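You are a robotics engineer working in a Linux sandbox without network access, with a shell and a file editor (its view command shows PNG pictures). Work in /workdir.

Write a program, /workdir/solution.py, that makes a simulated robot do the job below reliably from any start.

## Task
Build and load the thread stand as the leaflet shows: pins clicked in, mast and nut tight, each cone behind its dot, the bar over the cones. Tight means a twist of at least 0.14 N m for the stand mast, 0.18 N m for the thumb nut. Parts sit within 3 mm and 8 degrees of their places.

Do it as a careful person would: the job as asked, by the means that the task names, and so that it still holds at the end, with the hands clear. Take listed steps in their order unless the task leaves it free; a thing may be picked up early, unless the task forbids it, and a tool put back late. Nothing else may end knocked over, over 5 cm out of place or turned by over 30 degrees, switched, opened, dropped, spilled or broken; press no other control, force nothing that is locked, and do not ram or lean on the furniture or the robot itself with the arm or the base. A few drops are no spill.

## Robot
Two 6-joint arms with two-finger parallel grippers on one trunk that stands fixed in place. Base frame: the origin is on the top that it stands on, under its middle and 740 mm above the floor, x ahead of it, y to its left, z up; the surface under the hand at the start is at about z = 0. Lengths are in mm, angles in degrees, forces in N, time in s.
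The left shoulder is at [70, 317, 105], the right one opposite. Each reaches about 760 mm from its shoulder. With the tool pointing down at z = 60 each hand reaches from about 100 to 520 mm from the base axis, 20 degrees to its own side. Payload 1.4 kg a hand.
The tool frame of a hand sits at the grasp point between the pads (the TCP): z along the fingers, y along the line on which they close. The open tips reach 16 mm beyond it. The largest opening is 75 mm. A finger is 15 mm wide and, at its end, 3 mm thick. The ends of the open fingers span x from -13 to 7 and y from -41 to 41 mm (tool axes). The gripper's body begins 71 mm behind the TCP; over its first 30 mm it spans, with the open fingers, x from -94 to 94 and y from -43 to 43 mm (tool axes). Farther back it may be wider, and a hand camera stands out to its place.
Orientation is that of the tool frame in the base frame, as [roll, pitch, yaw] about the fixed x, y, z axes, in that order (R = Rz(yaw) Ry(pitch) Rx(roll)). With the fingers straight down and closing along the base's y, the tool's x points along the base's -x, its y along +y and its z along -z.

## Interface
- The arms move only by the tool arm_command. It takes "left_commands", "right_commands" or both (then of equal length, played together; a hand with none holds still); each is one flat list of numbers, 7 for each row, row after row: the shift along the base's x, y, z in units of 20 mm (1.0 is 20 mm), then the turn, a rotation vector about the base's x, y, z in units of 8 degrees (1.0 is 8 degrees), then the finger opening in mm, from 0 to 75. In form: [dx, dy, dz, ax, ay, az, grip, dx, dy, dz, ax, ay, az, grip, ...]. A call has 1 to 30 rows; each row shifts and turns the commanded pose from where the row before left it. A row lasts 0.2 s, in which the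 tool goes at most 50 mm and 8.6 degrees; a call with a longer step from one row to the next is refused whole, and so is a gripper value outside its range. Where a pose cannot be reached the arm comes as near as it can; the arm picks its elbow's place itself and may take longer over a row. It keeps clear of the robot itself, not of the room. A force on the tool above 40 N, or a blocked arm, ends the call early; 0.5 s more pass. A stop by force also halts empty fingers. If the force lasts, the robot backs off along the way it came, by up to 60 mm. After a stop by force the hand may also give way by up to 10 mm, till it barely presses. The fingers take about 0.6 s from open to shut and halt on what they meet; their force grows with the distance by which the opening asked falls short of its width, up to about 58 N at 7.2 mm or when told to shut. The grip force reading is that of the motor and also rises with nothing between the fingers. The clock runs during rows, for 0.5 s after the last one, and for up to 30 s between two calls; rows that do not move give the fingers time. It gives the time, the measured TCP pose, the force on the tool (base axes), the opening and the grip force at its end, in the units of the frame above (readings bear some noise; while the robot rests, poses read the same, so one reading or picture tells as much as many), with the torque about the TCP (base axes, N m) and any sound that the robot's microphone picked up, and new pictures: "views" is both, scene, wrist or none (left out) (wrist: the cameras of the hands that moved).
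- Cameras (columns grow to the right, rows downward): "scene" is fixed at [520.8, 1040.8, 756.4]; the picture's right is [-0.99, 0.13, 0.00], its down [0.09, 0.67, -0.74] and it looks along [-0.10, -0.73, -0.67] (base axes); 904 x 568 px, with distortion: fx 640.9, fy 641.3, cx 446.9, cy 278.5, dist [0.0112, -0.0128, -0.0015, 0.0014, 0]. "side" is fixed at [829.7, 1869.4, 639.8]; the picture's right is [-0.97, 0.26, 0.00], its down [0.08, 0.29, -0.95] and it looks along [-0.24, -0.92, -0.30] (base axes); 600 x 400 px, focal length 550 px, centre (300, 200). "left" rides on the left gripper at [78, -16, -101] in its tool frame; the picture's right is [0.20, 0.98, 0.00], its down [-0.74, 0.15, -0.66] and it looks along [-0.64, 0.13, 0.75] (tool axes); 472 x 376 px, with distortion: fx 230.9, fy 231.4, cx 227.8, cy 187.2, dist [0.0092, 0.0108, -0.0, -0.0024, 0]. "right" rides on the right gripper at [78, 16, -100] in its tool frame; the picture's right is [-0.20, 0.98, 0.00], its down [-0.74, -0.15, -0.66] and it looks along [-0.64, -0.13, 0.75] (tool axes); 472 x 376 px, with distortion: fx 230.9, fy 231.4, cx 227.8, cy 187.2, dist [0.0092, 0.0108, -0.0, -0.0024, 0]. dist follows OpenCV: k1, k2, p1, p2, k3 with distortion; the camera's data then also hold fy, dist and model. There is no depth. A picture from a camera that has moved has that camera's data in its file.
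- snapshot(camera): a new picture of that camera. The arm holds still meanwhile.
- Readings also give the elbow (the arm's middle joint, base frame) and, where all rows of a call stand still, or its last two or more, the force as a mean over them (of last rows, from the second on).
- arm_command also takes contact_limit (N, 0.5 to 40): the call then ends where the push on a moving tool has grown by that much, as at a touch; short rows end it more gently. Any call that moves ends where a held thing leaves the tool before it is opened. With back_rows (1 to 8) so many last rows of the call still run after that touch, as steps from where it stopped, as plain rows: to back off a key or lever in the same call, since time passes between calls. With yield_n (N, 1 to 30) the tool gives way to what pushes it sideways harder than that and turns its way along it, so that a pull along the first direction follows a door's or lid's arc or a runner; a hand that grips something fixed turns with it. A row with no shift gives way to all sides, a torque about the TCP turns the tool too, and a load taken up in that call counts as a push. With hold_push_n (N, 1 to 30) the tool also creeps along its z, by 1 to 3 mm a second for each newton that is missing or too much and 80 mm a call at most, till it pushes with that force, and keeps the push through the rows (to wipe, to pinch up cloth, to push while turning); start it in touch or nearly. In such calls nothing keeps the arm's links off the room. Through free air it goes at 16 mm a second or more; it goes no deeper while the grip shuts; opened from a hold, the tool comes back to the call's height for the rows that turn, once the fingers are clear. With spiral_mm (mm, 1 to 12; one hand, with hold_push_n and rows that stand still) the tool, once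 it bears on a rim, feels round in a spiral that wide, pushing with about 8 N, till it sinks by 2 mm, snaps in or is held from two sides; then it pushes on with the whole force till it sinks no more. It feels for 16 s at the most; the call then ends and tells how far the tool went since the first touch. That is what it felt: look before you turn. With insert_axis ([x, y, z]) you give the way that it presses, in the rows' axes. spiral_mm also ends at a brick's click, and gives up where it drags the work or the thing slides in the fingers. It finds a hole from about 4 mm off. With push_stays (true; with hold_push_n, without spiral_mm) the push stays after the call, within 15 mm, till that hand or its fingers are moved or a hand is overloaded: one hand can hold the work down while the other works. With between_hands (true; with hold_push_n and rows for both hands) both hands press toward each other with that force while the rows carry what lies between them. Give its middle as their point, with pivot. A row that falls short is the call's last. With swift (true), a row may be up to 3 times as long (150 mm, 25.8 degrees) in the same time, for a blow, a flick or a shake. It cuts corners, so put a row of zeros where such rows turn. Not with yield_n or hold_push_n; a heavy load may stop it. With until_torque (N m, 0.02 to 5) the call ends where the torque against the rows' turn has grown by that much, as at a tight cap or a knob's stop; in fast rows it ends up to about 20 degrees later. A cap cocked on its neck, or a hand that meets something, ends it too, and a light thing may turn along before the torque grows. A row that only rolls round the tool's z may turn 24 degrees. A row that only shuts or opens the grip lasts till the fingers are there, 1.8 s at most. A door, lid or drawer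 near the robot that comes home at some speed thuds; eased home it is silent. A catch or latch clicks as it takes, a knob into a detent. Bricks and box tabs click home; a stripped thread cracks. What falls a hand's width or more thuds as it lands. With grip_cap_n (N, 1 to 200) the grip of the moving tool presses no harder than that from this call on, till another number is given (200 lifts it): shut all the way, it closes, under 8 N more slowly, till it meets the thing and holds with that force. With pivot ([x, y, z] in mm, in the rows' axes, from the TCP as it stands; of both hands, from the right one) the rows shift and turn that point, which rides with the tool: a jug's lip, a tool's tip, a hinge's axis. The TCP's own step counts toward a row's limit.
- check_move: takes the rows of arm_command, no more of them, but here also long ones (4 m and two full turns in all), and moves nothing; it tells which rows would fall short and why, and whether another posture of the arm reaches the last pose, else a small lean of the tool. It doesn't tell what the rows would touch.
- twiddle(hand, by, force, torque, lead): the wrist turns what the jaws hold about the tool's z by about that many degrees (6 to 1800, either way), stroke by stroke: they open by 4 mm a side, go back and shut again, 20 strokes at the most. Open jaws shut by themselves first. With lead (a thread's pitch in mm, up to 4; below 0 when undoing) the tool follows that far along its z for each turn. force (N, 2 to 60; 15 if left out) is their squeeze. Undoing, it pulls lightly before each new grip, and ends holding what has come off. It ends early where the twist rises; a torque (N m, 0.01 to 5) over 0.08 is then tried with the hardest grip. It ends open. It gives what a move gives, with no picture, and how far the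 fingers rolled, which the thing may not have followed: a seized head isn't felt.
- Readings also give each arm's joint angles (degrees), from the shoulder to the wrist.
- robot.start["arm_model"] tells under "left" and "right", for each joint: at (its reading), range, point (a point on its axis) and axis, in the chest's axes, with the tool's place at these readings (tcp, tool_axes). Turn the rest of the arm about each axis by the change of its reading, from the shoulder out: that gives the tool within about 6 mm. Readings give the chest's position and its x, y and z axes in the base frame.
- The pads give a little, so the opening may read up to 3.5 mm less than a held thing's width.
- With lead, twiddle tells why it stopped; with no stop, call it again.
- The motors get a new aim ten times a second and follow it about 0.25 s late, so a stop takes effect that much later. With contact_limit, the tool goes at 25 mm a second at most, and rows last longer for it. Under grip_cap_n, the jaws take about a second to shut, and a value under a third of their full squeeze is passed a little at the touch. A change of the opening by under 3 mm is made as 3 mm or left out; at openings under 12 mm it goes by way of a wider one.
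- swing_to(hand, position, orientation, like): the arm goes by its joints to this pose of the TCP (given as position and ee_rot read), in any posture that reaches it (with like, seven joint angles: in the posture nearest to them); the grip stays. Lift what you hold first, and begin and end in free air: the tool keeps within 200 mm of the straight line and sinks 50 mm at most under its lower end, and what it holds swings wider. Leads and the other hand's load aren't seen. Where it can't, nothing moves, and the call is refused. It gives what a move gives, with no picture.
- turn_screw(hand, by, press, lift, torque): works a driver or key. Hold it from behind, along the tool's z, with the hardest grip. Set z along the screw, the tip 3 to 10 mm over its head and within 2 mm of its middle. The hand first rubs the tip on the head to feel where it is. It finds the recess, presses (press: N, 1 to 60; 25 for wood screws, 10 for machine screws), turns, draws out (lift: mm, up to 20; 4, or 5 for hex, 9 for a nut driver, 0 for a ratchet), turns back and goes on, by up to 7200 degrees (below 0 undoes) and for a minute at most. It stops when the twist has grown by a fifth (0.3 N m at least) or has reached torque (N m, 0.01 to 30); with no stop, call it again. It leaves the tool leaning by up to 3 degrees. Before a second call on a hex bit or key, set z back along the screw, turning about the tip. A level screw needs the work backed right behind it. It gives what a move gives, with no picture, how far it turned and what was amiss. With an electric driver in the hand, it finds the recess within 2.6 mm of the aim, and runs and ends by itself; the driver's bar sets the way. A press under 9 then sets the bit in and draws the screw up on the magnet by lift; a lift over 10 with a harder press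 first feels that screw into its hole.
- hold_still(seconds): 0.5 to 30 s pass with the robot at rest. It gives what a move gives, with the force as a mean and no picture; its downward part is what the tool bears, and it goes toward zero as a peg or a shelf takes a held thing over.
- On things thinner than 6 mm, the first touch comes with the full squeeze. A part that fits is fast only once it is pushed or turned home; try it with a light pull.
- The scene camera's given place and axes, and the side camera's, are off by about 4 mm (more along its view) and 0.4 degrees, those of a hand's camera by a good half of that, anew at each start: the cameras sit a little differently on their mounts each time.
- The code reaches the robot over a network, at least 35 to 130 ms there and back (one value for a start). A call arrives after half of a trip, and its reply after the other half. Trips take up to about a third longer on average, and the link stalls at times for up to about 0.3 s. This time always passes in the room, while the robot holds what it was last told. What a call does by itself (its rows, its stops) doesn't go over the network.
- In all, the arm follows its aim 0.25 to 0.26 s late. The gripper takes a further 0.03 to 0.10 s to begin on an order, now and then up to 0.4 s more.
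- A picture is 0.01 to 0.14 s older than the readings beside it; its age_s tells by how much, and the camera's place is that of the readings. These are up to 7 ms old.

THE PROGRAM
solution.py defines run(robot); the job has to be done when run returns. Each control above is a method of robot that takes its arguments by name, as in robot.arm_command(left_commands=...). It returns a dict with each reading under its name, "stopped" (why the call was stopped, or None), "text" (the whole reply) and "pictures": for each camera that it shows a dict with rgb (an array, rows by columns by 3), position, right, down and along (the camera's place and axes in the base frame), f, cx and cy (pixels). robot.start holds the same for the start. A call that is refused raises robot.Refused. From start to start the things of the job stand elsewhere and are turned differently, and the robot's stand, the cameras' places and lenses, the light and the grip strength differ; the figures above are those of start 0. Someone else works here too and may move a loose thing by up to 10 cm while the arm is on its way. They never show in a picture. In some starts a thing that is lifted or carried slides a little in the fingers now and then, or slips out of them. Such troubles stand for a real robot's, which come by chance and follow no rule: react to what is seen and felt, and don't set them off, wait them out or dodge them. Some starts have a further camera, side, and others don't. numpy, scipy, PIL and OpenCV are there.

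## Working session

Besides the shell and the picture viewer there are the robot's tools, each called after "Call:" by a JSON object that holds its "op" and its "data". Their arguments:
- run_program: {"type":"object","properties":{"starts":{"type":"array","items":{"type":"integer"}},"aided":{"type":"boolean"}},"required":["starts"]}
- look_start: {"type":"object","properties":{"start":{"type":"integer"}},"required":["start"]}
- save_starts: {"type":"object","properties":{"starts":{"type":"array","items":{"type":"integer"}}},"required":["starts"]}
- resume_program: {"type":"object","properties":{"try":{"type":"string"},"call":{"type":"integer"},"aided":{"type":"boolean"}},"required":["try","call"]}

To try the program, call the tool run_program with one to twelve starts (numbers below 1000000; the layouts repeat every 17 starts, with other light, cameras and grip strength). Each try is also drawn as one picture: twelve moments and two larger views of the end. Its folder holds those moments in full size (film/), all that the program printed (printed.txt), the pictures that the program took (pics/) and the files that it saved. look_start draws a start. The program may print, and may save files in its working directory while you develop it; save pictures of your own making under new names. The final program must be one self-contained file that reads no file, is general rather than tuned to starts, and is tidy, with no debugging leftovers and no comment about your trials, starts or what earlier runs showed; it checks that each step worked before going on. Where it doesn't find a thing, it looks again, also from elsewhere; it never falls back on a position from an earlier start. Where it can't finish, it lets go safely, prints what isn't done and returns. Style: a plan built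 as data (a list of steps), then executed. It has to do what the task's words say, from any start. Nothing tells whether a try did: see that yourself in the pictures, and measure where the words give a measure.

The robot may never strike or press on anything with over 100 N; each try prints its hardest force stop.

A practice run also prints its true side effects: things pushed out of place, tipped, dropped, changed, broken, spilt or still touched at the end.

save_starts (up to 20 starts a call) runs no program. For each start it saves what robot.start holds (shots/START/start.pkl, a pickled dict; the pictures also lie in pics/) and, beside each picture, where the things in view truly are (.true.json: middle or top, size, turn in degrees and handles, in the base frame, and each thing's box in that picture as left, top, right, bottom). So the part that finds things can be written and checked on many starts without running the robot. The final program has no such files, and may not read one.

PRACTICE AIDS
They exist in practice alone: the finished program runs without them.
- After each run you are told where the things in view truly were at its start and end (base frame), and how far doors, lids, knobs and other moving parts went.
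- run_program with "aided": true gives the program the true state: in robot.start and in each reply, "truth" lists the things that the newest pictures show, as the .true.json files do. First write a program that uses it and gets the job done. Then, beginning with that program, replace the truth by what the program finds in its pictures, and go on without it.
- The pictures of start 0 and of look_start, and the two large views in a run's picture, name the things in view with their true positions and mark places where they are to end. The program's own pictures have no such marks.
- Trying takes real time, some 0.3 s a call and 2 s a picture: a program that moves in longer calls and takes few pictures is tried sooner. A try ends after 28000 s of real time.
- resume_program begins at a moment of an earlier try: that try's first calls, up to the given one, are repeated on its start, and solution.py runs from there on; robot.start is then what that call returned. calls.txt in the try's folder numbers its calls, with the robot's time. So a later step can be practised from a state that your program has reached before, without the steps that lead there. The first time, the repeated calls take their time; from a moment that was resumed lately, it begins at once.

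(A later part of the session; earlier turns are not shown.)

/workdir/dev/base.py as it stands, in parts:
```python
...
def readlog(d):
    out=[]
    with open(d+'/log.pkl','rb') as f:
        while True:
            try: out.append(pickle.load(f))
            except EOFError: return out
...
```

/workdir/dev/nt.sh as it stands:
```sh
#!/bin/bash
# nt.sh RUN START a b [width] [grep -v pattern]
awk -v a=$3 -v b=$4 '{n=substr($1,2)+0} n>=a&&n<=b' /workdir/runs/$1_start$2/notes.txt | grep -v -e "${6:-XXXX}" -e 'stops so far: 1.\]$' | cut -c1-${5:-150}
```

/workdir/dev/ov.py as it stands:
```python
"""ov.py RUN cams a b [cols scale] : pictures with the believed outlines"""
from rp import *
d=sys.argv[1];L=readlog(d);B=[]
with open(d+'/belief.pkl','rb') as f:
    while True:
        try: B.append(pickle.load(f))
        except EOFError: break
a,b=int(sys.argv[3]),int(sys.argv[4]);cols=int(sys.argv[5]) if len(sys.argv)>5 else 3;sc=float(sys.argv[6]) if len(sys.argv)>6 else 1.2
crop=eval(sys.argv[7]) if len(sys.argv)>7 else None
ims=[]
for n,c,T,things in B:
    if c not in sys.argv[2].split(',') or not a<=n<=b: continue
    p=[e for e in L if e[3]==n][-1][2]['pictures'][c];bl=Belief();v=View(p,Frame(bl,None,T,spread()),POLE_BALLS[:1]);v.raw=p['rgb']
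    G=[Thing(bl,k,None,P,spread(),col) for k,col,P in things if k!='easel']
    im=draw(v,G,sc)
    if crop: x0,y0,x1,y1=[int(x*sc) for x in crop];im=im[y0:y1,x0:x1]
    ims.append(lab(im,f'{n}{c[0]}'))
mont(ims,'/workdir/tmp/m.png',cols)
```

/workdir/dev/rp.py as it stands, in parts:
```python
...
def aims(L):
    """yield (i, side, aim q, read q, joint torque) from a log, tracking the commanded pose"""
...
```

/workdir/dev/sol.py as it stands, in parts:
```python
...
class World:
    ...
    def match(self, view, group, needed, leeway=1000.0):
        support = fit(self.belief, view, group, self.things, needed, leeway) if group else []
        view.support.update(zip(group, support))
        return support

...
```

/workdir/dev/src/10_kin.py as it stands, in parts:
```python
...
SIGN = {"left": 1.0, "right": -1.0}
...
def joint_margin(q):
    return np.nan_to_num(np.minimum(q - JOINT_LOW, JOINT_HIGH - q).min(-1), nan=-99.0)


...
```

```bash
cd /workdir; for s in 0 35 38 39 41 43 44 47 48 51 52; do echo "== $s"; awk '/CARRY nut/{f=1} f' runs/026_start$s/notes.txt | grep -e 'probe nut' -e lower -e 'closed nut' -e stroke | head -6 | grep -v 'closed' | cut -c1-130; done; dev/nt.sh 026 42 712 860 170 | grep -v -e look -e settle -e inhand | cut -c1-140 | head -40
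```

```text
== 0
#555 t804 probe nut (0, 0) [0.14 0.05 4.38] [-0.65 0.35 -3.70] [-1.09 0.50 -3.38] 3.40
#556 t806 lower [-0.50 0.19 5.77] [1.50 -1.00 7.90]
#557 t810 stroke 30 -20 -0.05 0.05 [-4.00 0.50 -3.50] [18.00 0.00 210.47]
#564 t826 stroke 75 -20 0.02 0.06 [-4.60 -0.10 -0.60] [17.75 -0.04 210.73]
== 35
#620 t891 probe nut (0, 0) [0.40 -0.06 4.31] [0.50 0.62 -1.12] [0.14 0.25 -0.96] 3.70
#624 t896 probe nut (-1.5, 0) [-1.22 0.50 3.79] [-0.63 0.66 -3.39] [-0.85 0.05 -3.53] 5.70
#625 t898 lower [0.28 -1.03 5.62] [0.50 1.20 7.60]
#626 t902 stroke 30 -15 0.00 0.10 [-4.40 -4.30 -3.80] [18.00 0.00 210.32]
== 38
#578 t794 probe nut (0, 0) [-0.40 0.67 4.90] [-1.13 0.75 -1.44] [-0.88 -0.57 -1.52] 1.50
#583 t800 probe nut (-1.5, 0) [-1.57 -0.48 5.69] [-0.69 0.20 -3.72] [-0.46 0.02 -3.99] 2.60
#584 t801 lower [-0.12 -0.10 5.11] [-4.00 -0.60 3.10]
#585 t805 stroke 30 -20 -0.03 0.07 [-2.30 -2.70 -1.60] [18.00 0.00 209.81]
== 39
#588 t812 probe nut (0, 0) [0.45 -0.02 6.00] [1.02 -0.16 -1.51] [0.97 -0.48 -1.36] 2.80
#592 t817 probe nut (-1.5, 0) [-1.53 0.08 2.88] [0.45 0.80 -3.68] [0.25 0.19 -3.95] 2.10
#593 t818 lower [0.51 0.03 5.96] [3.30 1.80 4.50]
#594 t823 stroke 30 -20 -0.02 0.08 [-3.70 -3.10 -2.40] [18.00 -0.00 210.66]
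== 41
#564 t774 probe nut (0, 0) [0.47 -0.26 4.59] [1.48 0.75 -0.49] [1.11 0.24 -0.36] 4.10
#569 t779 probe nut (-1.5, 0) [-0.96 0.65 4.39] [-0.57 0.16 -3.52] [-0.79 -0.14 -3.64] 3.10
#570 t781 lower [0.12 -1.01 5.61] [-1.70 -0.70 4.80]
#571 t785 stroke 30 -15 -0.03 0.07 [-4.20 -4.40 -3.90] [18.00 -0.00 210.31]
== 43
#561 t748 probe nut (0, 0) [-0.08 0.60 5.12] [-0.91 0.82 -3.84] [-0.52 0.18 -3.95] 6.40
#562 t749 lower [0.23 -0.82 5.27] [2.90 2.50 9.90]
#563 t752 stroke 40 5 -0.01 0.09 [-3.30 -4.50 -2.90] [18.00 -0.00 209.97]
#570 t764 stroke 70 5 0.00 0.08 [0.70 -0.10 2.50] [17.92 -0.10 210.13]
== 44
#628 t857 probe nut (0, 0) [0.12 0.39 5.66] [0.31 0.77 -0.97] [0.98 -0.22 -0.92] 4.80
#634 t864 probe nut (-1.5, 0) [-0.73 0.57 6.12] [-1.18 0.41 -4.09] [-0.61 0.33 -3.97] 3.90
#635 t866 lower [0.33 -0.25 5.64] [-2.20 -0.50 4.40]
#636 t870 stroke 20 -20 0.02 0.12 [-1.80 -3.10 -2.40] [18.00 0.00 210.34]
== 47
#571 t788 probe nut (0, 0) [0.02 0.26 3.89] [0.69 0.58 -0.91] [0.54 0.07 -0.69] 5.00
#575 t792 probe nut (-1.5, 0) [-0.59 -0.02 3.88] [-0.80 0.17 -3.75] [-0.79 -0.05 -3.70] 4.10
#576 t793 lower [0.03 -1.47 6.01] [4.10 2.70 5.40]
#577 t798 stroke 30 -20 -0.06 0.04 [-3.40 -3.40 -4.00] [18.00 -0.00 210.71]
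== 48
#507 t738 probe nut (0, 0) [-0.01 0.34 4.66] [-0.96 0.92 -4.16] [-0.74 0.39 -3.71] 4.50
#508 t739 lower [-0.22 -0.66 5.08] [-2.00 -0.20 6.70]
#509 t744 stroke 20 -40 -0.04 0.06 [-4.20 -1.50 -3.00] [18.00 -0.00 209.78]
#516 t762 stroke 70 -40 0.02 0.08 [-2.80 -1.80 0.20] [17.80 -0.04 210.72]
== 51
#539 t776 probe nut (0, 0) [0.93 -0.29 5.06] [0.81 -0.12 -1.07] [0.37 -0.24 -0.87] 5.20
#543 t780 probe nut (-1.5, 0) [-0.47 0.10 4.60] [-0.19 0.15 -3.80] [-0.64 0.54 -3.55] 2.40
#544 t781 lower [-0.20 0.88 5.64] [-1.10 0.60 5.50]
#545 t785 stroke 30 -20 -0.02 0.08 [-5.80 -0.60 -4.20] [18.00 0.00 210.34]
== 52
#601 t808 probe nut (0, 0) [0.98 0.03 6.50] [1.56 0.68 0.68] [1.41 0.03 0.87] 6.00
#605 t812 probe nut (-1.5, 0) [-1.26 0.67 2.82] [-2.04 1.12 -2.90] [-2.03 0.30 -3.23] 5.80
#606 t814 lower [-0.46 -2.04 6.30] [1.80 2.00 5.30]
#607 t818 stroke 30 -15 -0.05 0.05 [-1.30 -0.70 -0.90] [18.00 -0.00 211.00]
#712 t939 TROUBLE the nut did not find its way in
#722 t948 probe nut (0, 0) [0.19 -0.52 3.39] [0.24 0.00 0.06] [0.90 2.35 0.37] 5.70
#726 t952 probe nut (-1.5, 0) [-1.09 0.19 3.71] [-0.36 -0.75 -0.48] [0.09 1.05 -0.33] 5.50
#730 t957 probe nut (1.5, 0) [1.15 0.11 3.54] [1.79 -1.46 -0.36] [2.13 0.02 0.30] -1.20
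#743 t968 probe nut (0, 0) [0.10 -0.88 6.83] [0.59 -0.47 -0.46] [1.50 1.93 0.02] 5.20
#748 t974 probe nut (-1.5, 0) [-2.13 -0.30 2.01] [-1.18 -0.11 -0.22] [-0.32 1.89 0.07] 4.90
#752 t979 probe nut (1.5, 0) [1.67 -0.34 4.38] [1.05 -1.14 -0.81] [1.89 -0.68 -0.80] 4.70
#757 t985 probe nut (0, 0) [-0.48 0.33 7.28] [-0.02 -1.19 -1.80] [0.74 0.38 -1.54] 4.10
#761 t989 probe nut (-3, 0) [-2.86 -0.89 2.97] [-1.00 -1.53 -4.21] [0.07 -0.42 -4.09] 2.30
#762 t991 lower [-0.22 -0.76 3.97] [-4.20 3.80 -1.50]
#763 t994 stroke 320 285 0.00 0.10 [-0.40 0.70 -1.30] [18.00 -0.00 208.67]
#770 t1005 closed nut 0.00 P[-7.82 1.05 34.76][5.53 142.97 -2.80]
#770 t1005 TROUBLE the nut is not where it was
#795 t1037 TROUBLE the nut is nowhere to be found
#820 t1064 TROUBLE the nut is nowhere to be found
#840 t1086 FOUND nut 5 P[440.07 0.83 210.72][-0.03 -0.06 -0.14]
#840 t1086 ANEW nut 6.61 35 P[17.89 0.25 210.62][-0.04 -0.14 -0.00]
#848 t1098 closed nut 28.40 P[-2.87 2.91 25.09][49.90 137.22 -15.94]
#849 t1099 lower [-0.41 0.24 5.87] [1.20 0.10 6.40]
#850 t1102 stroke 320 285 -0.03 0.07 [-3.50 3.50 0.30] [18.00 0.00 210.57]
#855 t1109 closed nut 28.10 P[-5.82 0.48 24.74][12.35 144.88 -4.33]
#856 t1115 stroke 350 285 0.08 0.10 [-4.10 2.10 0.30] [17.80 -0.05 210.62]
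```

```bash
cd /workdir; dev/nt.sh 026 42 760 800 190 | grep -v inhand | cut -c1-190 | head -40;  OMP_NUM_THREADS=1 python3 dev/ov.py runs/026_start42 right,left 761 776 3 1.2
```

```text
#761 t989 look left nut41/0.9 lea98/1.0 mas42/0.9 con27/0.9 con51/1.0 con49/0.9 bar224/0.8
#761 t989 probe nut (-3, 0) [-2.86 -0.89 2.97] [-1.00 -1.53 -4.21] [0.07 -0.42 -4.09] 2.30
#762 t991 lower [-0.22 -0.76 3.97] [-4.20 3.80 -1.50]
#763 t994 stroke 320 285 0.00 0.10 [-0.40 0.70 -1.30] [18.00 -0.00 208.67]
#767 t1000 look left lea71/1.0 mas45/1.0 con40/0.9 con46/1.0 con39/1.0 con24/1.0 bar254/0.9 nut62/0.9
#767 t1000   settle [3.03 -0.49 1.06] 0.39
#768 t1001   settle [-7.57 0.09 -2.47] 1.13
#769 t1002   settle [-0.13 1.04 -0.53] 0.49
#770 t1005 closed nut 0.00 P[-7.82 1.05 34.76][5.53 142.97 -2.80]
#770 t1005 TROUBLE the nut is not where it was
#774 t1014 look left lea106/0.7 mas32/0.8 con16/0.9 con44/1.0 con48/0.9 bar206/1.0
#775 t1014 look scene pla128/1.0 lea92/0.9 rac118/0.7 mas13/0.8 hol18/0.8 con32/1.0 con57/1.0 bar49/0.9 hol18/0.9
#777 t1017 look left pla122/0.9 lea54/1.0 mas49/0.8 hol17/0.8 hol16/0.8 con72/1.0 con65/1.0 con41/1.0 con42/1.0 bar158/0.8 cus18/1.0
#778 t1017 look scene pla128/1.0 lea92/0.9 rac128/0.7 mas13/0.7 hol18/0.8 con32/1.0 con57/1.0 bar49/0.9 hol18/0.9
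#780 t1020 look left pla177/1.0 lea55/1.0 mas52/1.0 hol14/0.9 hol13/0.8 hol14/0.9 con33/1.0 con58/0.9 con56/1.0 con51/0.9 bar110/0.6 cus34/0.9
#781 t1020 look scene pla130/0.9 lea92/0.9 rac128/0.7 mas13/0.6 hol18/0.8 con32/1.0 con57/1.0 bar49/0.9 hol18/0.9
#783 t1023 look left pla183/1.0 lea79/0.9 mas37/0.9 hol15/0.9 hol14/0.9 hol15/0.8 con60/0.9 con60/0.9 con43/1.0 con54/0.9 bar95/0.8 cus20/0.8
#784 t1023 look scene pla130/0.9 lea94/0.9 rac128/0.7 mas13/0.6 hol18/0.8 con32/1.0 con57/1.0 bar49/0.9 hol18/0.9
#786 t1026 look left pla133/0.9 lea57/1.0 mas57/0.9 hol14/0.9 hol16/0.8 con58/1.0 con63/1.0 con55/1.0 con20/1.0 bar96/0.7
#787 t1026 look scene pla130/0.9 lea92/0.9 rac128/0.7 mas13/0.7 hol18/0.8 con32/1.0 con57/0.9 bar49/0.9 hol18/0.9
#789 t1031 look right pla183/0.9 lea42/1.0 rac117/0.8 mas21/0.9 hol13/0.8 con51/0.9 con51/0.9 con54/0.9 con54/0.9 bar92/0.6 cus13/0.9 hol13/0.8
#790 t1031 look scene pla56/1.0 lea154/0.7 rac271/0.8 hol17/0.9 con26/1.0 bar23/0.1 cus27/0.7
#792 t1034 look right pla141/0.9 lea35/1.0 rac150/0.8 mas48/0.9 hol13/0.8 con42/0.9 con52/0.9 con52/0.9 bar73/0.5 cus30/1.0
#793 t1034 look scene pla59/0.9 lea158/0.7 rac271/0.8 hol13/1.0 con16/1.0 cus35/0.7
#795 t1037 look left pla177/0.9 lea41/1.0 rac139/0.9 mas46/0.9 hol13/0.8 hol13/0.8 con54/0.9 con54/0.9 con48/0.9 con13/0.8 bar78/0.7
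#795 t1037 TROUBLE the nut is nowhere to be found
#799 t1044 look left pla177/0.9 lea39/1.0 rac151/0.8 mas46/1.0 hol13/0.8 hol13/0.7 con54/0.9 con54/0.9 con50/0.9 bar76/0.4
#800 t1044 look scene pla59/0.9 lea158/0.7 rac271/0.8 hol13/1.0 con16/1.0 cus35/0.9
```

View /workdir/tmp/m.png

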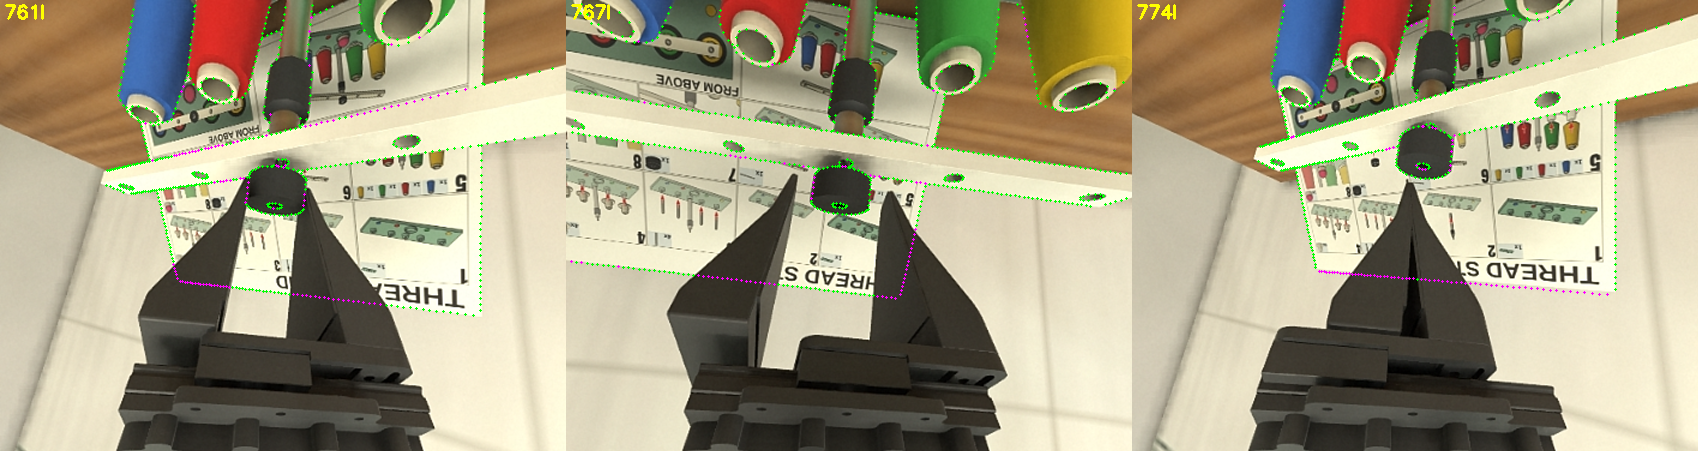

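```bash
cd /workdir; cat > tmp/t60.py <<'E'
import sys;sys.path.insert(0,'dev')
from rp import *
import sol
np.set_printoptions(precision=1,suppress=True,linewidth=200)
d='runs/026_start%s'%sys.argv[1];side=sys.argv[2]
L=readlog(d)
A={i:aim for i,s,aim,q,tau in aims(L) if s==side}
for i in range(int(sys.argv[3]),int(sys.argv[4])):
    e=L[i];r=e[2]
    if 't' in r: print(i,{k[:5]:(len(v)//7 if k.endswith('commands') else v) for k,v in e[1].items()},r.get('t'),r.get(side+'_position'),r.get(side+'_force'),r.get(side+'_torque')[2],r.get(side+'_finger_gap'),np.delete(r.get(side+'_joint angles'),2),A.get(i),(r.get('stopped') or '')[:30])
E
OMP_NUM_THREADS=1 python3 tmp/t60.py 42 left 761 773;  OMP_NUM_THREADS=1 python3 tmp/t60.py 42 left 850 862; sed -n 1,200p dev/src/70_grasp.py
```

```text
762 {'left_': 3} 991.2 [428.9, -10.7, 251.5] [-4.2, 3.8, -1.5] -0.03 27.0 [40.2 24.9 51.5 61.9 89.7 -1.8] [40.6 25.6 53.1 60.9 90.4 -1. ] 
763 {'left_': 13} 994.4 [443.3, -5.5, 251.7] [-0.4, 0.7, -1.3] 0.1 27.0 [ 34.4  34.5  34.7  74.6  69.2 -34.9] [ 35.1  35.4  35.1  77.3  68.2 -36.1] 
764 {'left_': 3} 995.6 [444.1, -4.1, 252.7] [6.1, -3.5, 6.3] -0.01 27.0 [ 34.2  34.4  34.8  74.5  69.2 -34.8] [ 34.6  33.3  36.9  73.2  68.9 -34.4] 
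765 {'left_': 1} 996.5 [444.2, -4.2, 252.4] [3.1, -2.6, 2.5] 0.04 45.1 [ 34.2  34.4  34.8  74.5  69.2 -34.9] [ 34.6  33.3  36.9  73.2  68.9 -34.4] 
766 {'left_': 13} 999.8 [429.9, -13.9, 252.7] [-4.1, 5.6, -4.1] -0.12 45.1 [ 45.   36.5  30.3  78.4 111.8  32.2] [ 45.7  36.7  31.1  78.3 112.5  33.2] 
768 {'left_': 2} 1001.1 [438.7, -14.0, 256.2] [-3.8, 3.8, -3.0] -0.02 45.1 [ 44.3  40.2  23.1  81.  111.7  32.2] [ 45.1  38.2  28.1  79.6 112.6  33.3] 
769 {'left_': 2} 1002.1 [430.7, -15.7, 253.9] [2.5, -2.9, 2.7] -0.02 45.1 [ 45.2  38.1  27.2  79.9 112.3  32.9] [ 46.   36.3  29.5  78.3 112.8  33.5] 
770 {'grip_': 34, 'left_': 1} 1004.7 [428.3, -13.9, 264.8] [1.1, -2.2, 4.3] 0.0 0.0 [ 45.5  36.5  27.9  79.3 113.   32.9] [ 46.   36.3  29.5  78.3 112.8  33.5] 
771 {'left_': 1} 1005.5 [428.0, -13.7, 268.6] [0.9, 0.1, 0.9] -0.04 0.0 [ 45.6  36.5  27.   79.7 113.1  32.9] [ 46.2  35.   30.3  77.8 113.4  33.4] 
772 {'left_': 17} 1009.5 [432.8, -8.5, 278.7] [-4.7, 3.2, -4.7] 0.01 0.0 [39.7 33.8 29.4 75.6 89.7 -2.1] [40.  32.8 32.4 74.1 89.5 -1.9] 
850 {'left_': 13} 1102.2 [447.1, -7.6, 255.5] [-3.5, 3.5, 0.3] 0.07 28.2 [ 34.6  37.1  29.3  77.   69.7 -35.8] [ 35.7  36.8  32.4  78.9  68.9 -35.7] 
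851 {'left_': 3} 1103.5 [448.3, -7.0, 256.4] [-1.2, 1.5, 0.5] -0.07 28.2 [ 34.5  37.2  28.9  77.2  69.9 -36. ] [ 35.2  36.4  31.1  76.   70.2 -35. ] 
852 {'left_': 1} 1104.4 [448.6, -6.6, 256.8] [-2.6, 1.4, -2.3] -0.01 45.2 [ 34.5  37.3  28.7  77.3  69.8 -35.9] [ 35.2  36.4  31.1  76.   70.2 -35. ] 
853 {'left_': 12} 1107.4 [430.2, -14.3, 253.2] [-3.6, 5.5, -5.8] -0.02 45.2 [ 44.3  34.5  34.   75.3 108.4  27.3] [ 45.2  35.   33.8  75.8 109.5  28.5] 
855 {'grip_': 34, 'left_': 1} 1109.3 [430.6, -14.9, 254.2] [3.0, -3.0, 5.2] -0.03 28.1 [ 44.4  35.   32.8  75.9 108.7  27.6] [ 45.2  35.   33.8  75.8 109.5  28.5] 
856 {'left_': 24} 1114.7 [444.9, -7.1, 253.4] [-4.1, 2.1, 0.3] 0.1 27.0 [ 34.6  35.3  33.   75.2  69.7 -35.4] [ 35.5  35.5  34.8  77.   69.3 -35.7] 
857 {'left_': 2} 1115.7 [445.5, -6.1, 254.4] [3.2, -1.8, 4.5] -0.03 27.0 [ 34.5  35.1  33.2  75.   69.8 -35.2] [ 35.3  33.9  36.2  73.   70.3 -34.4] 
858 {'left_': 1} 1116.6 [445.5, -6.3, 252.2] [2.7, -1.5, 2.0] 0.02 45.1 [ 34.6  35.1  33.7  74.8  69.8 -35.2] [ 35.3  33.9  36.2  73.   70.3 -34.4] 
859 {'left_': 12} 1119.6 [430.4, -13.3, 253.5] [-3.5, 4.6, -4.1] -0.1 45.1 [ 44.5  34.1  34.8  74.9 109.4  27.5] [ 45.4  34.7  34.6  75.3 110.2  28.6] 
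861 {'left_': 1} 1120.7 [429.5, -15.9, 251.8] [-2.8, 3.4, -3.9] -0.01 45.1 [ 44.7  34.   35.3  74.5 109.3  27.9] [ 45.6  33.4  36.3  73.7 109.5  28.7] 
# ---------------------------------------------------------------- choosing how to hold things

@dataclass(frozen=True)
class Grip:
    """How a kind of thing is held."""
    height: float  # of the TCP above the thing's foot
    width: float  # of the thing between the pads
    squeeze: float
    lean: float  # the preferred angle between the fingers and the thing's axis
    setback: float = 0.0  # how far the TCP stays short of that axis
    spins: tuple = tuple(range(0, 360, 10))  # directions, in the thing's frame, to reach along
    drawback: float = 0.0  # how far the hand draws back as it lifts
    leans: tuple = tuple(range(5, 56, 5))
    rolls: tuple = (0, 180)  # the spins for a thing that lies on its side
    play: float = 13.0  # between the thing and each open finger

    @property
    def wide(self):
        return self.width + 2 * self.play

    @property
    def loose(self):
        return self.width + 16

    def tool(self, spin, lean):
        """The tool's pose in the thing's frame."""
        return tool_pose(self.height * UP - np.sign(lean) * self.setback * towards(spin), spin, lean)


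GRIPS = {"mast": Grip(134, 24, 40, 25), "pin": Grip(67, 12, 60, 15, leans=tuple(range(5, 36, 5))),
         "holder": Grip(26, 31, 30, 15), "cone": Grip(82, 44, 25, 20),
         "bar": Grip(20, 22, 60, 35, 8, (90, 270)), "nut": Grip(24, 29, 34, 35, 6),
         "cushion": Grip(27.5, 38, 25, 40, 6)}
# Grips that bring in what lies too near or too far for those above.
FETCHING_GRIPS = {"bar": [replace(GRIPS["bar"], setback=70)],
                  "cushion": [Grip(33.5, 38, 15, 55, 14, drawback=15)],
                  "holder": [Grip(31, 31, 20, 55, 12, drawback=15)],
                  "cone": [Grip(82, 44, 25, 55, 10, drawback=15)]}
# Grips that stand a fallen thing up, and those that lay it down again where that can be done.
STEEP, ACROSS = (45, 50, 55, 60, 65, 70), (55, 70, 85, 100, 115, 130, -50, -65, -80, -95, -110, -125)
ROLLED = (0, 18, -18, 180, 198, 162)
RIGHTING_GRIPS = {"cone": Grip(82, 44, 35, 55, 8, leans=STEEP, rolls=ROLLED, play=10),
                  "pin": Grip(60, 12, 60, 55, 12, leans=STEEP),
                  "mast": Grip(134, 24, 60, 55, 7, leans=STEEP)}
TURNING_GRIPS = {kind: [replace(grip, lean=100, leans=ACROSS)] for kind, grip in RIGHTING_GRIPS.items()}
TURNING_GRIPS["cone"] = [replace(TURNING_GRIPS["cone"][0], height=height, width=width, setback=11, play=8)
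                         for height, width in ((55, 48), (88, 43), (22, 53))]
LIFT = 32.0


def grip_for(thing):
    return (RIGHTING_GRIPS if lying(thing.pose()) else GRIPS)[thing.kind]


@dataclass
class Reach:
    """One way for an arm to have a thing in hand at some place."""
    merit: float
    arm: Arm = None
    grip: Grip = None
    gap: float = 0.0  # of the open fingers
    place: Fixed = None  # where the thing is, or is to go
    lean: float = 0.0
    spin: float = 0.0
    standoff: np.ndarray = None  # from where the open hand comes, or whither it leaves

    def tool(self, thing, spin=None):
        return thing.pose() @ self.grip.tool(self.spin if spin is None else spin, self.lean)


NO_REACH = Reach(-99.0, grip=GRIPS["pin"])


def ease(q):
    """A penalty, zero or less, for postures near the arm's limits or with a much bent wrist."""
    q = np.nan_to_num(q)
    return -(0.8 * (12 - joint_margin(q)).clip(0) + 0.25 * (40 - q[..., 2]).clip(0)
             + 0.05 * np.abs(q[..., 4] - 90) + 0.02 * np.abs(q[..., 5]))


def comfort(space, poses):
    """The merit of poses of the tool, by their room and their posture; -99 where impossible."""
    q = space.arm.angles_for(poses)
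    room = space.clearance(q)
    return np.where(room < 3, -99, 3 * (room - 9).clip(None, 0) + 0.5 * room.clip(9, 22) + ease(q))


def reaches(world, arm, thing, grip, gap, place, rise, sweep):
    """For each lean, the best reach at a thing at a place with the fingers open by gap. The thing
    comes or leaves straight up by rise, and is turned by sweep to either side."""
    T = place.pose()
    space = Space(world, arm, gap, alone=True, work=(thing, T))
    options = list(itertools.product(grip.leans, grip.rolls if lying(T) else grip.spins))
    tools = np.array([T @ grip.tool(spin, lean) for lean, spin in options])
    merit, back = np.full(len(options), 99.0), np.cross(UP, tools[:, :3, 1])

    def worth(poses, room=space):
        out, live = np.full(len(poses), -99.0), merit > -20
        if live.any():
            out[live] = comfort(room, poses[live])
        return out

    def moved(by):
        out = tools.copy()
        out[:, :3, 3] += by
        return out

    for turn in {0, sweep, -sweep, sweep / 2, -sweep / 2}:
        merit = np.minimum(merit, worth(T @ pose(yaw=turn) @ inv(T) @ tools))
    shut = Space(world, arm, grip.width, alone=True, work=(thing, T))
    del shut.solids[thing]
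    merit = np.minimum(merit, worth(tools, shut))
    for part in (1, 0.5):
        merit = np.minimum(merit, worth(moved(part * (rise * UP + grip.drawback * back))) + 3)
    top = max(carry(T, piece)[:, 2].max() for piece in thing.shape.hulls)
    ways = [np.outer(top + 40 - tools[:, 2, 3], UP), back * (grip.width / 2 + 45) + 25 * UP]
    exits = [np.min([worth(moved(part * way)) + 4 * part for part in (1, 0.7, 0.35)], 0) - 2 * k
             for k, way in enumerate(ways)]
    merit = np.minimum(merit, np.max(exits, 0))
    best = dict.fromkeys(grip.leans, NO_REACH)
    for k, (lean, spin) in enumerate(options):
        if merit[k] > best[lean].merit:
            best[lean] = Reach(merit[k], arm, grip, gap, place, lean, spin,
                               ways[np.argmax(exits, 0)[k]][k])
    return list(best.values())


def takes(world, thing, grip, place):
    """The reaches, by arm and lean, for taking a thing that stands at a place."""
    return [reach for arm in world.arms.values()
            for reach in reaches(world, arm, thing, grip, grip.wide, place, LIFT, 0)]


def puts(world, thing, grip, places, rise=LIFT, sweep=0):
    """The reaches, by arm and lean, for putting a thing at the best of some places."""
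    found = [[reach for arm in world.arms.values()
              for reach in reaches(world, arm, thing, grip, grip.loose, place, rise, sweep)]
             for place in places]
    return [best_reach(rivals) for rivals in zip(*found)]


@dataclass
class Carry:
    """A thing with a take and a put by the same arm at the same lean."""
    thing: Thing
    take: Reach
    put: Reach

    @property
    def merit(self):
        merits = self.take.merit, self.put.merit
        return min(merits) + 0.2 * max(merits) - 0.12 * abs(abs(self.put.lean) - self.put.grip.lean)


def best_carry(thing, take_reaches, put_reaches):
    return max((Carry(thing, *pair) for pair in zip(take_reaches, put_reaches)), key=lambda c: c.merit)


def free_spots(world, thing, arms, rest):
    """Places on the bare table within reach of some arms, well away from everything else, for a
    thing that rests there in some pose."""
    balls = thing.shape.balls()
    for _ in range(3000):
        T = world.table.pose() @ pose(world.rng.uniform((170, -400, 0), (600, 400, 0)),
                                      yaw=world.rng.uniform(0, 360)) @ rest
        points = carry(T, balls[:, :3])
        if (points[:, 0].min() > 135 and all(norm(T[:3, 3] - arm_base(a.side)) < 600 for a in arms)
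                and all(other.shape.distance(carry(inv(other.pose()), points)).min() > 35
                        for other in world.things if other is not thing)):
            yield Fixed(world.table, T)


def best_reach(options):
    return max(options, key=lambda reach: reach.merit)


def relay(world, thing, put_reaches):
    """The best way in two carries by a spot on the table: its merit and the first carry."""
    usual, best = grip_for(thing), (-99.0, None)
    rest, others = ((FALLEN[thing.kind], TURNING_GRIPS[thing.kind]) if lying(thing.pose())
                    else (pose(), FETCHING_GRIPS.get(thing.kind, [])))
    first_takes = takes(world, thing, usual, thing)
    for other in others:
        if best_reach(first_takes).merit < 0:
            first_takes = max(first_takes, takes(world, thing, other, thing),
                              key=lambda options: best_reach(options).merit)
    take, put = best_reach(first_takes), best_reach(put_reaches)
    if min(take.merit, put.merit) < -50:
        return best
    for spot in itertools.islice(free_spots(world, thing, (take.arm, put.arm), rest), 40):
        second = best_carry(thing, takes(world, thing, usual, spot), put_reaches)
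        if second.merit > best[0]:
            first = best_carry(thing, first_takes, puts(world, thing, take.grip, [spot]))
            best = max(best, (min(first.merit, second.merit), first), key=lambda entry: entry[0])
        if best[0] > min(5, take.merit - 2, put.merit - 2):
            break
    return best
```

```bash
cd /workdir; dev/nt.sh 026 44 800 870 170 | grep -e stroke -e REPLY -e closed -e MOUNTED | cut -c1-120; echo; dev/nt.sh 026 39 710 750 170 | grep -e stroke -e REPLY -e closed -e MOUNTED| cut -c1-120; for s in 0 35 38 41 42 43 47 48 51 52; do echo "== $s $(awk '/CARRY nut/{f=1} f' runs/026_start$s/notes.txt | grep stroke | awk '{printf "%s ",$6}')"; done;  dev/nt.sh 026 39 436 470 170 | grep -v -e look -e settle | cut -c1-130
```

```text
#800 t1219 closed nut 27.00 P[-1.92 -5.18 23.58][-80.16 124.71 25.43]
#801 t1223 stroke 65 -20 0.05 0.09 [-3.00 -2.80 0.50] [16.87 -0.92 205.42]
#806 t1230 closed nut 27.20 P[-1.68 -4.70 23.30][-80.23 124.91 25.46]
#807 t1235 stroke 65 -20 0.04 0.08 [-1.30 -2.20 0.60] [16.86 -0.94 205.41]
#811 t1241 closed nut 27.40 P[-2.26 -5.57 24.43][-80.05 125.28 25.12]
#812 t1245 stroke 65 -20 0.05 0.09 [-4.20 -2.90 0.20] [16.85 -0.95 205.47]
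#816 t1252 closed nut 27.40 P[-1.73 -4.42 24.21][-80.04 124.81 25.36]
#817 t1256   REPLY arm_command stopped in row 19 (right hand): the held thing left the tool; the commanded pose is now t
#817 t1256 stroke 65 -20 -0.04 0.00 [0.40 -0.80 -1.40] [16.84 -0.96 205.45]
#822 t1264 closed nut 27.50 P[-2.23 -5.21 23.90][-80.09 125.17 25.00]
#823 t1268 stroke 65 -20 0.13 0.17 [-2.70 -4.00 0.30] [16.83 -0.98 205.47]
#828 t1275 closed nut 27.70 P[-2.19 -4.98 22.98][-80.49 125.17 24.88]
#829 t1280 stroke 65 -20 0.16 0.20 [-2.60 -2.50 -0.40] [16.83 -0.99 205.43]
#834 t1287 closed nut 27.70 P[-2.05 -5.12 25.66][-80.37 124.94 25.22]
#835 t1292   REPLY arm_command stopped in row 19 (right hand): the held thing left the tool; the commanded pose is now t
#835 t1292 stroke 65 -20 -0.03 0.01 [-0.10 0.00 -0.30] [16.82 -1.00 205.41]
#839 t1299 closed nut 27.90 P[-2.58 -5.31 23.76][-80.22 125.40 25.00]
#840 t1303 stroke 65 -20 0.20 0.24 [-4.00 -4.30 -0.90] [16.82 -1.01 205.47]
#845 t1310 closed nut 27.90 P[-1.85 -4.97 23.85][-80.21 125.41 25.32]
#846 t1314 stroke 65 -20 0.64 0.68 [-1.70 -5.80 -0.10] [16.82 -1.01 205.46]
#852 t1320 closed nut 28.20 P[-6.15 -0.97 23.42][-12.67 144.50 4.21]
#853 t1323 stroke 10 -20 0.59 0.63 [-2.10 -1.60 0.00] [16.90 -0.86 205.15]
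#859 t1330 MOUNTED nut P[17.00 -0.68 205.11][0.31 -0.59 0.00] 54 0.81
#867 t1339 closed cushion 37.10 P[-2.09 -5.28 25.46][-57.63 124.37 23.75]

#710 t1082 closed nut 27.60 P[-1.45 -5.64 24.87][-91.52 118.81 29.05]
#711 t1087 stroke 75 -20 0.01 0.07 [-3.90 -4.20 -2.80] [17.85 -0.29 205.52]
#716 t1095 closed nut 27.80 P[-1.17 -5.12 24.82][-91.08 118.88 28.71]
#717 t1100 stroke 75 -20 0.05 0.11 [-3.20 -3.00 -2.60] [17.86 -0.28 205.29]
#721 t1107 closed nut 27.60 P[-1.63 -5.76 24.04][-91.09 118.83 28.84]
#722 t1111 stroke 75 -20 0.04 0.10 [-3.60 -3.70 -4.60] [17.86 -0.29 205.06]
#726 t1118 closed nut 28.30 P[-1.45 -6.10 24.51][-91.31 118.69 29.11]
#727 t1124   REPLY arm_command stopped in row 21 (right hand): the held thing left the tool; the commanded pose is now t
#727 t1124 stroke 75 -20 -0.07 -0.01 [0.90 -0.20 0.90] [17.85 -0.30 205.00]
#731 t1130 closed nut 28.60 P[-1.22 -5.41 23.71][-91.60 118.80 28.44]
#732 t1136 stroke 75 -20 0.30 0.36 [-2.00 -3.20 -3.20] [17.85 -0.31 204.90]
#738 t1142 closed nut 28.10 P[-6.75 -1.27 22.94][-13.11 144.33 4.16]
#739 t1146 stroke 10 -20 0.46 0.51 [-1.00 -3.00 0.20] [17.89 -0.18 204.86]
#745 t1152 MOUNTED nut P[17.90 -0.12 204.81][-0.22 -0.16 0.00] 54 0.87
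== 0 -0.05 0.02 -0.02 0.05 0.01 0.04 -0.02 0.04 0.01 -0.02 0.05 -0.03 0.01 0.03 0.03 0.08 0.05 0.02 0.03 0.06 0.08 0.01 0.03 0.05 0.44 0.50 
== 35 0.00 0.01 0.04 -0.01 -0.03 0.02 0.01 0.03 0.03 0.03 0.03 0.03 0.07 0.05 0.05 0.05 0.03 0.03 0.06 0.04 0.05 -0.01 0.00 0.04 -0.01 0.12 0.51 0.65 
== 38 -0.03 -0.03 0.05 0.05 0.03 0.04 0.03 0.03 0.04 0.08 0.02 0.01 0.03 0.04 -0.01 0.01 0.04 -0.01 0.03 -0.01 0.02 0.02 0.00 0.04 0.27 0.36 
== 41 -0.03 0.05 0.07 0.05 0.04 -0.01 0.04 0.05 0.03 0.01 0.06 0.05 0.04 0.05 0.04 0.02 -0.02 0.00 0.03 0.06 0.02 0.01 0.03 0.06 0.04 0.09 0.15 0.30 0.45 
== 42 0.00 -0.03 0.08 0.01 0.08 0.00 0.02 0.04 0.06 0.05 0.06 0.07 0.03 0.05 0.03 0.01 0.04 -0.02 0.04 0.08 0.02 0.09 0.08 0.05 0.06 0.01 0.06 0.06 0.02 0.07 0.05 0.08 0.07 0.09 0.09 0.54 0.49 
== 43 -0.01 0.00 0.01 0.01 0.06 0.00 0.00 0.00 -0.00 0.05 0.05 0.02 0.03 0.02 0.02 0.04 0.02 0.04 0.03 0.04 0.01 0.00 0.00 0.04 0.02 0.02 0.02 0.02 0.00 0.05 0.00 0.01 0.04 0.14 0.25 0.54 0.52 
== 47 -0.06 -0.02 -0.03 0.03 -0.03 0.01 -0.02 0.03 0.08 0.04 0.07 0.02 0.03 0.05 0.05 0.02 0.02 0.03 0.00 0.08 0.06 0.04 0.01 0.28 0.37 
== 48 -0.04 0.02 -0.02 0.03 0.01 0.02 0.01 0.02 0.04 0.04 0.03 0.04 -0.06 0.05 0.00 0.04 0.05 0.03 0.07 0.07 0.65 0.72 
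== 51 -0.02 0.03 0.03 0.05 0.02 0.05 0.01 -0.01 0.05 0.03 0.04 0.01 0.02 0.04 0.04 0.04 0.06 0.05 0.04 0.06 0.07 0.06 0.02 0.63 0.74 
== 52 -0.05 0.04 0.02 0.06 0.07 0.04 0.01 0.04 0.05 -0.04 0.03 0.08 0.04 0.03 0.01 0.00 0.04 0.03 0.04 0.03 0.03 0.03 0.00 -0.03 0.04 0.08 0.64 0.54 
#437 t630 MOUNTED red cone P[18.11 -58.01 33.94][-0.06 0.08 0.00] 71 0.99
#437 t630 CHECKPOINT 437
#438 t630 CARRY yellow cone 4.85 right 30 0 40 P[438.30 34.82 33.67][-0.02 0.03 0.18]
#445 t640 closed yellow cone 44.40 P[0.37 -0.77 80.71][0.11 149.86 -0.29]
#447 t642 inhand P[0.74 -0.25 82.63][0.05 150.37 -0.88] 43.90 106/0.93
#447 t642 TROUBLE the right arm does not reach that far
#451 t646 inhand P[0.80 -0.23 82.69][0.04 150.44 -0.92] 43.90 106/0.95
#452 t648 lower [-1.13 0.06 8.67] [2.70 -0.40 0.60]
#453 t649 lower [-1.80 0.71 1.11] [3.30 -0.10 4.80]
#458 t653 CARRY yellow cone 4.85 right 30 0 40 P[438.56 34.77 33.67][-0.02 0.03 0.15]
#465 t661 closed yellow cone 44.20 P[-0.84 0.69 81.63][-0.11 149.62 -0.10]
#467 t662 inhand P[-1.22 -0.09 81.50][0.13 149.37 0.34] 44.20 105/0.90
#469 t670 inhand P[-1.17 -0.18 81.62][0.21 149.51 0.41] 44.20 105/0.84
```

```bash
cd /workdir; grep -h CARRY runs/026_start0/notes.txt | cut -c1-110 | tail -8; cat > tmp/t62.py <<'E'
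import sys,glob;sys.path.insert(0,'dev')
from rp import *
import re
for d in sorted(glob.glob('runs/026_start*')):
    L=readlog(d);N={}
    for l in open(d+'/notes.txt'):
        m=re.match(r'#(\d+) t\d+ CARRY (?:\w+ cone|(\w+))',l)
        if m: N[int(m[1])]=m[2] or 'cone'
    lo={};cur=None
    for e in L[1:]:
        for k in N:
            if k<e[3]: cur=N[k]
        r=e[2]
        if 't' not in r or cur is None: continue
        for s in SIGN:
            if s+'_commands' in e[1]:
                q=np.delete(r[s+'_joint angles'],2)
                a=lo.setdefault(cur,[999,999]);a[0]=min(a[0],q[2]);a[1]=min(a[1],float(joint_margin(q)))
    print(d[-8:],' '.join('%s %.0f/%.0f'%(k,*v) for k,v in lo.items()))
E
OMP_NUM_THREADS=1 python3 tmp/t62.py; sed -n 1,75p dev/src/10_kin.py
```

```text
#405 t616 CARRY yellow cone 5.01 left 30 310 40 P[547.32 280.11 33.71][0.02 0.05 -45.16]
#414 t633 CARRY yellow cone 4.97 left 30 310 40 P[547.38 280.15 33.70][0.02 0.05 -45.11]
#442 t670 CARRY blue cone 6.23 left 20 280 10 P[356.03 89.36 33.74][0.01 0.05 -45.10]
#473 t707 CARRY bar -11.19 left 20 90 270 P[317.46 -183.98 -0.00][0.00 -0.00 69.28]
#493 t732 CARRY bar 5.79 left 35 270 270 P[451.93 184.79 194.71][0.06 0.01 74.91]
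#536 t781 CARRY nut 8.55 left 35 0 30 P[451.96 184.72 204.73][0.02 0.06 -45.08]
#695 t1113 CARRY cushion -9.89 left 55 10 290 P[430.01 357.88 -0.00][0.00 -0.00 84.42]
#713 t1140 CARRY cushion 7.39 left 45 290 10 P[413.46 223.49 15.91][0.03 0.06 -45.21]
6_start0 mast 62/8 pin 39/5 holder 29/5 cone 30/8 bar 50/4 nut 54/5 cushion 28/6
_start35 mast 56/5 pin 35/3 holder 30/2 cone 43/4 bar 52/6 nut 47/6 cushion 57/6
_start38 mast 57/9 pin 25/4 holder 40/2 cone 26/7 bar 48/10 nut 46/4 cushion 50/20
_start39 mast 57/5 pin 35/4 holder 25/6 cone 28/6 bar 60/13 nut 47/5 cushion 78/9
_start41 mast 55/9 pin 34/2 holder 28/6 cone 31/4 bar 46/8 nut 47/5 cushion 35/6
_start42 mast 30/10 pin 61/7 holder 51/15 cone 34/4 bar 37/16 nut 23/4 cushion 44/12
_start43 mast 60/8 pin 25/1 holder 24/10 cone 40/3 bar 75/14 nut 51/1
_start44 mast 63/10 pin 38/2 holder 44/3 cone 34/8 bar 46/15 nut 53/4 cushion 73/10
_start47 mast 56/6 pin 38/5 holder 31/7 cone 30/5 bar 38/6 nut 47/5 cushion 60/5
_start48 mast 52/8 pin 38/7 holder 25/5 cone 39/3 bar 75/18 nut 60/6 cushion 72/14
_start51 mast 63/8 pin 37/6 holder 29/6 cone 32/9 bar 68/6 nut 55/6 cushion 30/5
_start52 mast 54/8 pin 30/3 holder 36/5 cone 38/4 bar 59/7 nut 47/5 cushion 52/8
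# ---------------------------------------------------------------- the robot's build

SIGN = {"left": 1.0, "right": -1.0}
JOINT_LOW = np.array([-148.0, -88, 14, -88, 2, -118])
JOINT_HIGH = np.array([173.0, 118, 175, 88, 178, 118])
UPPER_ARM, FOREARM, FOREARM_DROP, WRIST, HAND, HAND_OFFSET = 264.0, 245.0, 60.0, 74.0, 166.3, 44.0
OPEN, LINK_BALLS = 75.0, 14
STIFFNESS = np.array([80, 80, 80, 10, 10, 10]) * DEG  # of the joints, in N m per degree
FRICTION_LAG = np.array([0.3, 0.58, 0.6, 0.55, 0.42, 0.38])


def arm_base(side):
    return np.array([60.0, 300 * SIGN[side], 105.0])


def forward(side, q):
    """Tool poses, and a point on and the direction of each joint's axis, for rows of angles."""
    s = SIGN[side]
    q = np.atleast_2d(q)[:, :, None] * DEG
    out = np.cos(q[:, 0]) * [1, 0, 0] - s * np.sin(q[:, 0]) * [0, 1, 0]
    across = np.cross(UP, out)

    def leaning(angle):
        return np.sin(angle) * out + np.cos(angle) * UP

    base = np.broadcast_to(arm_base(side), out.shape)
    shoulder = base + 20 * out
    elbow = shoulder + UPPER_ARM * leaning(q[:, 1])
    bend = q[:, 1] + q[:, 2]
    wrist = elbow + FOREARM * leaning(bend) - FOREARM_DROP * leaning(bend + np.pi / 2)
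    link, side_axis = leaning(bend + q[:, 3]), leaning(bend + q[:, 3] + np.pi / 2)
    knuckle = wrist + WRIST * link
    z = np.sin(q[:, 4]) * link - s * np.cos(q[:, 4]) * across
    x = np.cos(q[:, 5]) * side_axis - s * np.sin(q[:, 5]) * np.cross(z, side_axis)
    T = np.zeros((len(q), 4, 4))
    T[:, :3] = np.stack([x, np.cross(z, x), z, knuckle + HAND * z + HAND_OFFSET * x], -1)
    T[:, 3, 3] = 1
    points = np.stack([base, shoulder, elbow, wrist, knuckle, knuckle], 1)
    axes = np.stack([-s * UP + 0 * out, across, across, across, -s * side_axis, -s * z], 1)
    return T, points, axes


def inverse(side, T):
    """Joint angles for tool poses, elbow up; NaN where the arm is too short."""
    s = SIGN[side]
    T = np.reshape(T, (-1, 4, 4))
    x, z = T[:, :3, 0], T[:, :3, 2]
    knuckle = T[:, :3, 3] - HAND_OFFSET * x - HAND * z - arm_base(side)
    out = unit(knuckle * [1, 1, 0])
    across = np.cross(UP, out)
    sideways = (z * across).sum(1)
    link = unit(z - sideways[:, None] * across)
    wrist = knuckle - WRIST * link
    r, h = (wrist * out).sum(1) - 20, wrist[:, 2]
    lower = np.hypot(FOREARM, FOREARM_DROP)
    c = (r * r + h * h - UPPER_ARM ** 2 - lower ** 2) / (2 * UPPER_ARM * lower)
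    bend = np.arccos(np.where(np.abs(c) <= 1, c, np.nan))
    q2 = np.arctan2(r, h) - np.arctan2(lower * np.sin(bend), UPPER_ARM + lower * c)
    q3 = bend + np.arctan2(FOREARM_DROP, FOREARM)
    q4 = wrap(np.arctan2((link * out).sum(1), link[:, 2]) - q2 - q3, 2 * np.pi)
    side_axis = np.cross(across, link)
    q6 = -s * np.arctan2((x * np.cross(z, side_axis)).sum(1), (x * side_axis).sum(1))
    q1 = -s * np.arctan2(out[:, 1], out[:, 0])
    return np.stack([q1, q2, q3, q4, np.arccos(np.clip(-s * sideways, -1, 1)), q6], 1) / DEG


def joint_margin(q):
    return np.nan_to_num(np.minimum(q - JOINT_LOW, JOINT_HIGH - q).min(-1), nan=-99.0)


def ball_chain(a, b, radius, count):
    return [(*p, radius) for p in np.linspace(a, b, count)]


def hand_balls(side, gap):
```

```bash
cd /workdir; dev/nt.sh 026 42 15 60 170 | grep -v -e look -e settle -e inhand | cut -c1-140 | head -20; for s in 0 35 38 39 41 43 44 47 48 51 52; do awk '/CARRY mast/{f=1} f' runs/026_start$s/notes.txt | grep -e 'probe mast' -e lower -e stroke | awk '/stroke/{exit} {print}' | tail -2 | cut -c1-110 | tr '\n' '|'; echo; done; sed -n 75,118p dev/src/00_head.py
```

```text
#19 t36 closed mast 24.00 P[-0.89 -0.15 133.89][90.86 129.80 -20.12]
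#23 t40 RECONSIDERED Joints 0.62 0.88
#31 t50 probe mast (0, 0) [2.13 0.14 4.69] [-1.12 -2.23 -5.32] [2.65 0.80 -4.92] 1.30
#32 t52 lower [-0.65 -1.88 2.50] [4.70 -4.60 4.70]
#33 t53 lower [-0.26 -1.10 1.19] [2.80 -3.30 7.00]
#33 t53 TROUBLE the mast has gone down beside its stud
#43 t63 probe mast (0, 0) [-0.25 -0.64 2.46] [-1.24 -2.88 -0.78] [1.84 1.00 0.06] 4.80
#47 t68 probe mast (-1.5, 0) [-1.67 -0.62 5.79] [-2.19 -3.88 -8.34] [0.90 -0.80 -7.83] 1.80
#48 t69 lower [-0.79 -1.80 3.88] [3.80 -4.60 3.80]
#49 t73 stroke 320 280 -0.03 0.07 [3.40 -1.30 1.40] [18.00 0.00 33.58]
#56 t82 closed mast 24.10 P[-0.30 0.14 134.90][-0.15 154.89 0.20]
#57 t89 stroke 360 280 0.05 0.08 [0.50 1.70 0.00] [17.96 -0.14 34.60]
#25 t44 probe mast (0, 0) [-0.70 0.47 4.71] [-1.95 0.14 -6.76] [-2.42 0.33 -7.33] 0.80|#26 t45 lower [1.12 2.80 4.36] [3.40 -1.90 3.30]|
#25 t40 probe mast (0, 0) [-0.31 0.42 5.43] [0.89 1.93 -7.42] [1.25 0.58 -7.65] 1.10|#26 t42 lower [1.53 1.84 4.28] [2.80 0.20 7.40]|
#26 t41 probe mast (0, 0) [-0.54 0.44 6.14] [0.39 1.24 -7.60] [-0.27 -0.01 -8.25] 1.20|#27 t42 lower [2.58 1.76 4.29] [3.00 1.50 5.20]|
#26 t40 probe mast (0, 0) [-0.70 0.33 3.98] [2.01 0.95 -7.32] [1.73 0.01 -8.52] 1.40|#27 t41 lower [3.08 2.46 4.04] [4.10 1.80 3.30]|
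#25 t38 probe mast (0, 0) [-0.75 -0.51 3.53] [-0.72 0.93 -7.30] [-1.10 0.23 -7.49] 2.40|#26 t40 lower [2.19 0.15 4.44] [2.10 1.90 4.10]|
#25 t38 probe mast (0, 0) [-0.65 -0.50 4.85] [1.66 0.54 -8.28] [1.42 -0.04 -8.25] 2.10|#26 t40 lower [2.07 0.92 4.22] [5.10 1.50 4.00]|
#26 t39 probe mast (0, 0) [0.71 -0.73 2.79] [-0.70 0.38 -6.28] [-0.58 -0.40 -7.07] 0.50|#27 t41 lower [3.91 0.47 4.29] [3.50 1.80 3.30]|
#25 t40 probe mast (0, 0) [0.42 -0.60 4.94] [0.70 -0.18 -7.31] [0.16 -0.46 -7.72] 1.70|#26 t42 lower [2.73 -0.04 4.35] [5.20 3.50 4.60]|
#25 t42 probe mast (0, 0) [-0.03 -0.61 5.21] [0.31 -0.01 -7.55] [0.81 -0.09 -7.88] 1.70|#26 t44 lower [2.60 -0.33 3.83] [2.30 1.50 4.40]|
#29 t49 probe mast (-1.5, 0) [-1.55 1.05 4.75] [0.80 0.32 -7.64] [0.46 0.76 -8.30] 1.70|#30 t50 lower [2.52 0.84 4.16] [3.00 -0.50 3.10]|
#29 t44 probe mast (0, 0) [0.05 0.44 4.15] [-0.32 0.90 -7.18] [-0.90 0.22 -7.74] 3.20|#30 t46 lower [1.34 1.60 4.76] [4.50 1.70 3.40]|

def carry(T, points):
    return np.asarray(points, float) @ T[:3, :3].T + T[:3, 3]


def shifted(T, by):
    return pose(T[:3, 3] + by, T[:3, :3])


def turned(T, vector, about):
    R = rot(vector)
    return pose(about + R @ (T[:3, 3] - about), R @ T[:3, :3])


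def blend(A, B, t):
    turn = rot(t * rotvec(B[:3, :3] @ A[:3, :3].T))
    return pose(A[:3, 3] + t * (B[:3, 3] - A[:3, 3]), turn @ A[:3, :3])


def angle_between(A, B):
    return norm(rotvec(B[:3, :3] @ A[:3, :3].T)) / DEG


def bearing(v):
    return np.arctan2(v[1], v[0]) / DEG


def towards(heading):
    return np.array([np.cos(heading * DEG), np.sin(heading * DEG), 0.0])


def wrap(angle, period=360):
    return (angle + period / 2) % period - period / 2


def lying(T):
    return T[2, 2] < 0.7


def tool_pose(p, heading, pitch):
    """The fingers close along a level line and lean from straight down towards the heading."""
    return pose(p, rot(UP * heading * DEG) @ rot((0, -pitch * DEG, 0)) @ np.diag([-1.0, 1, -1]))
```

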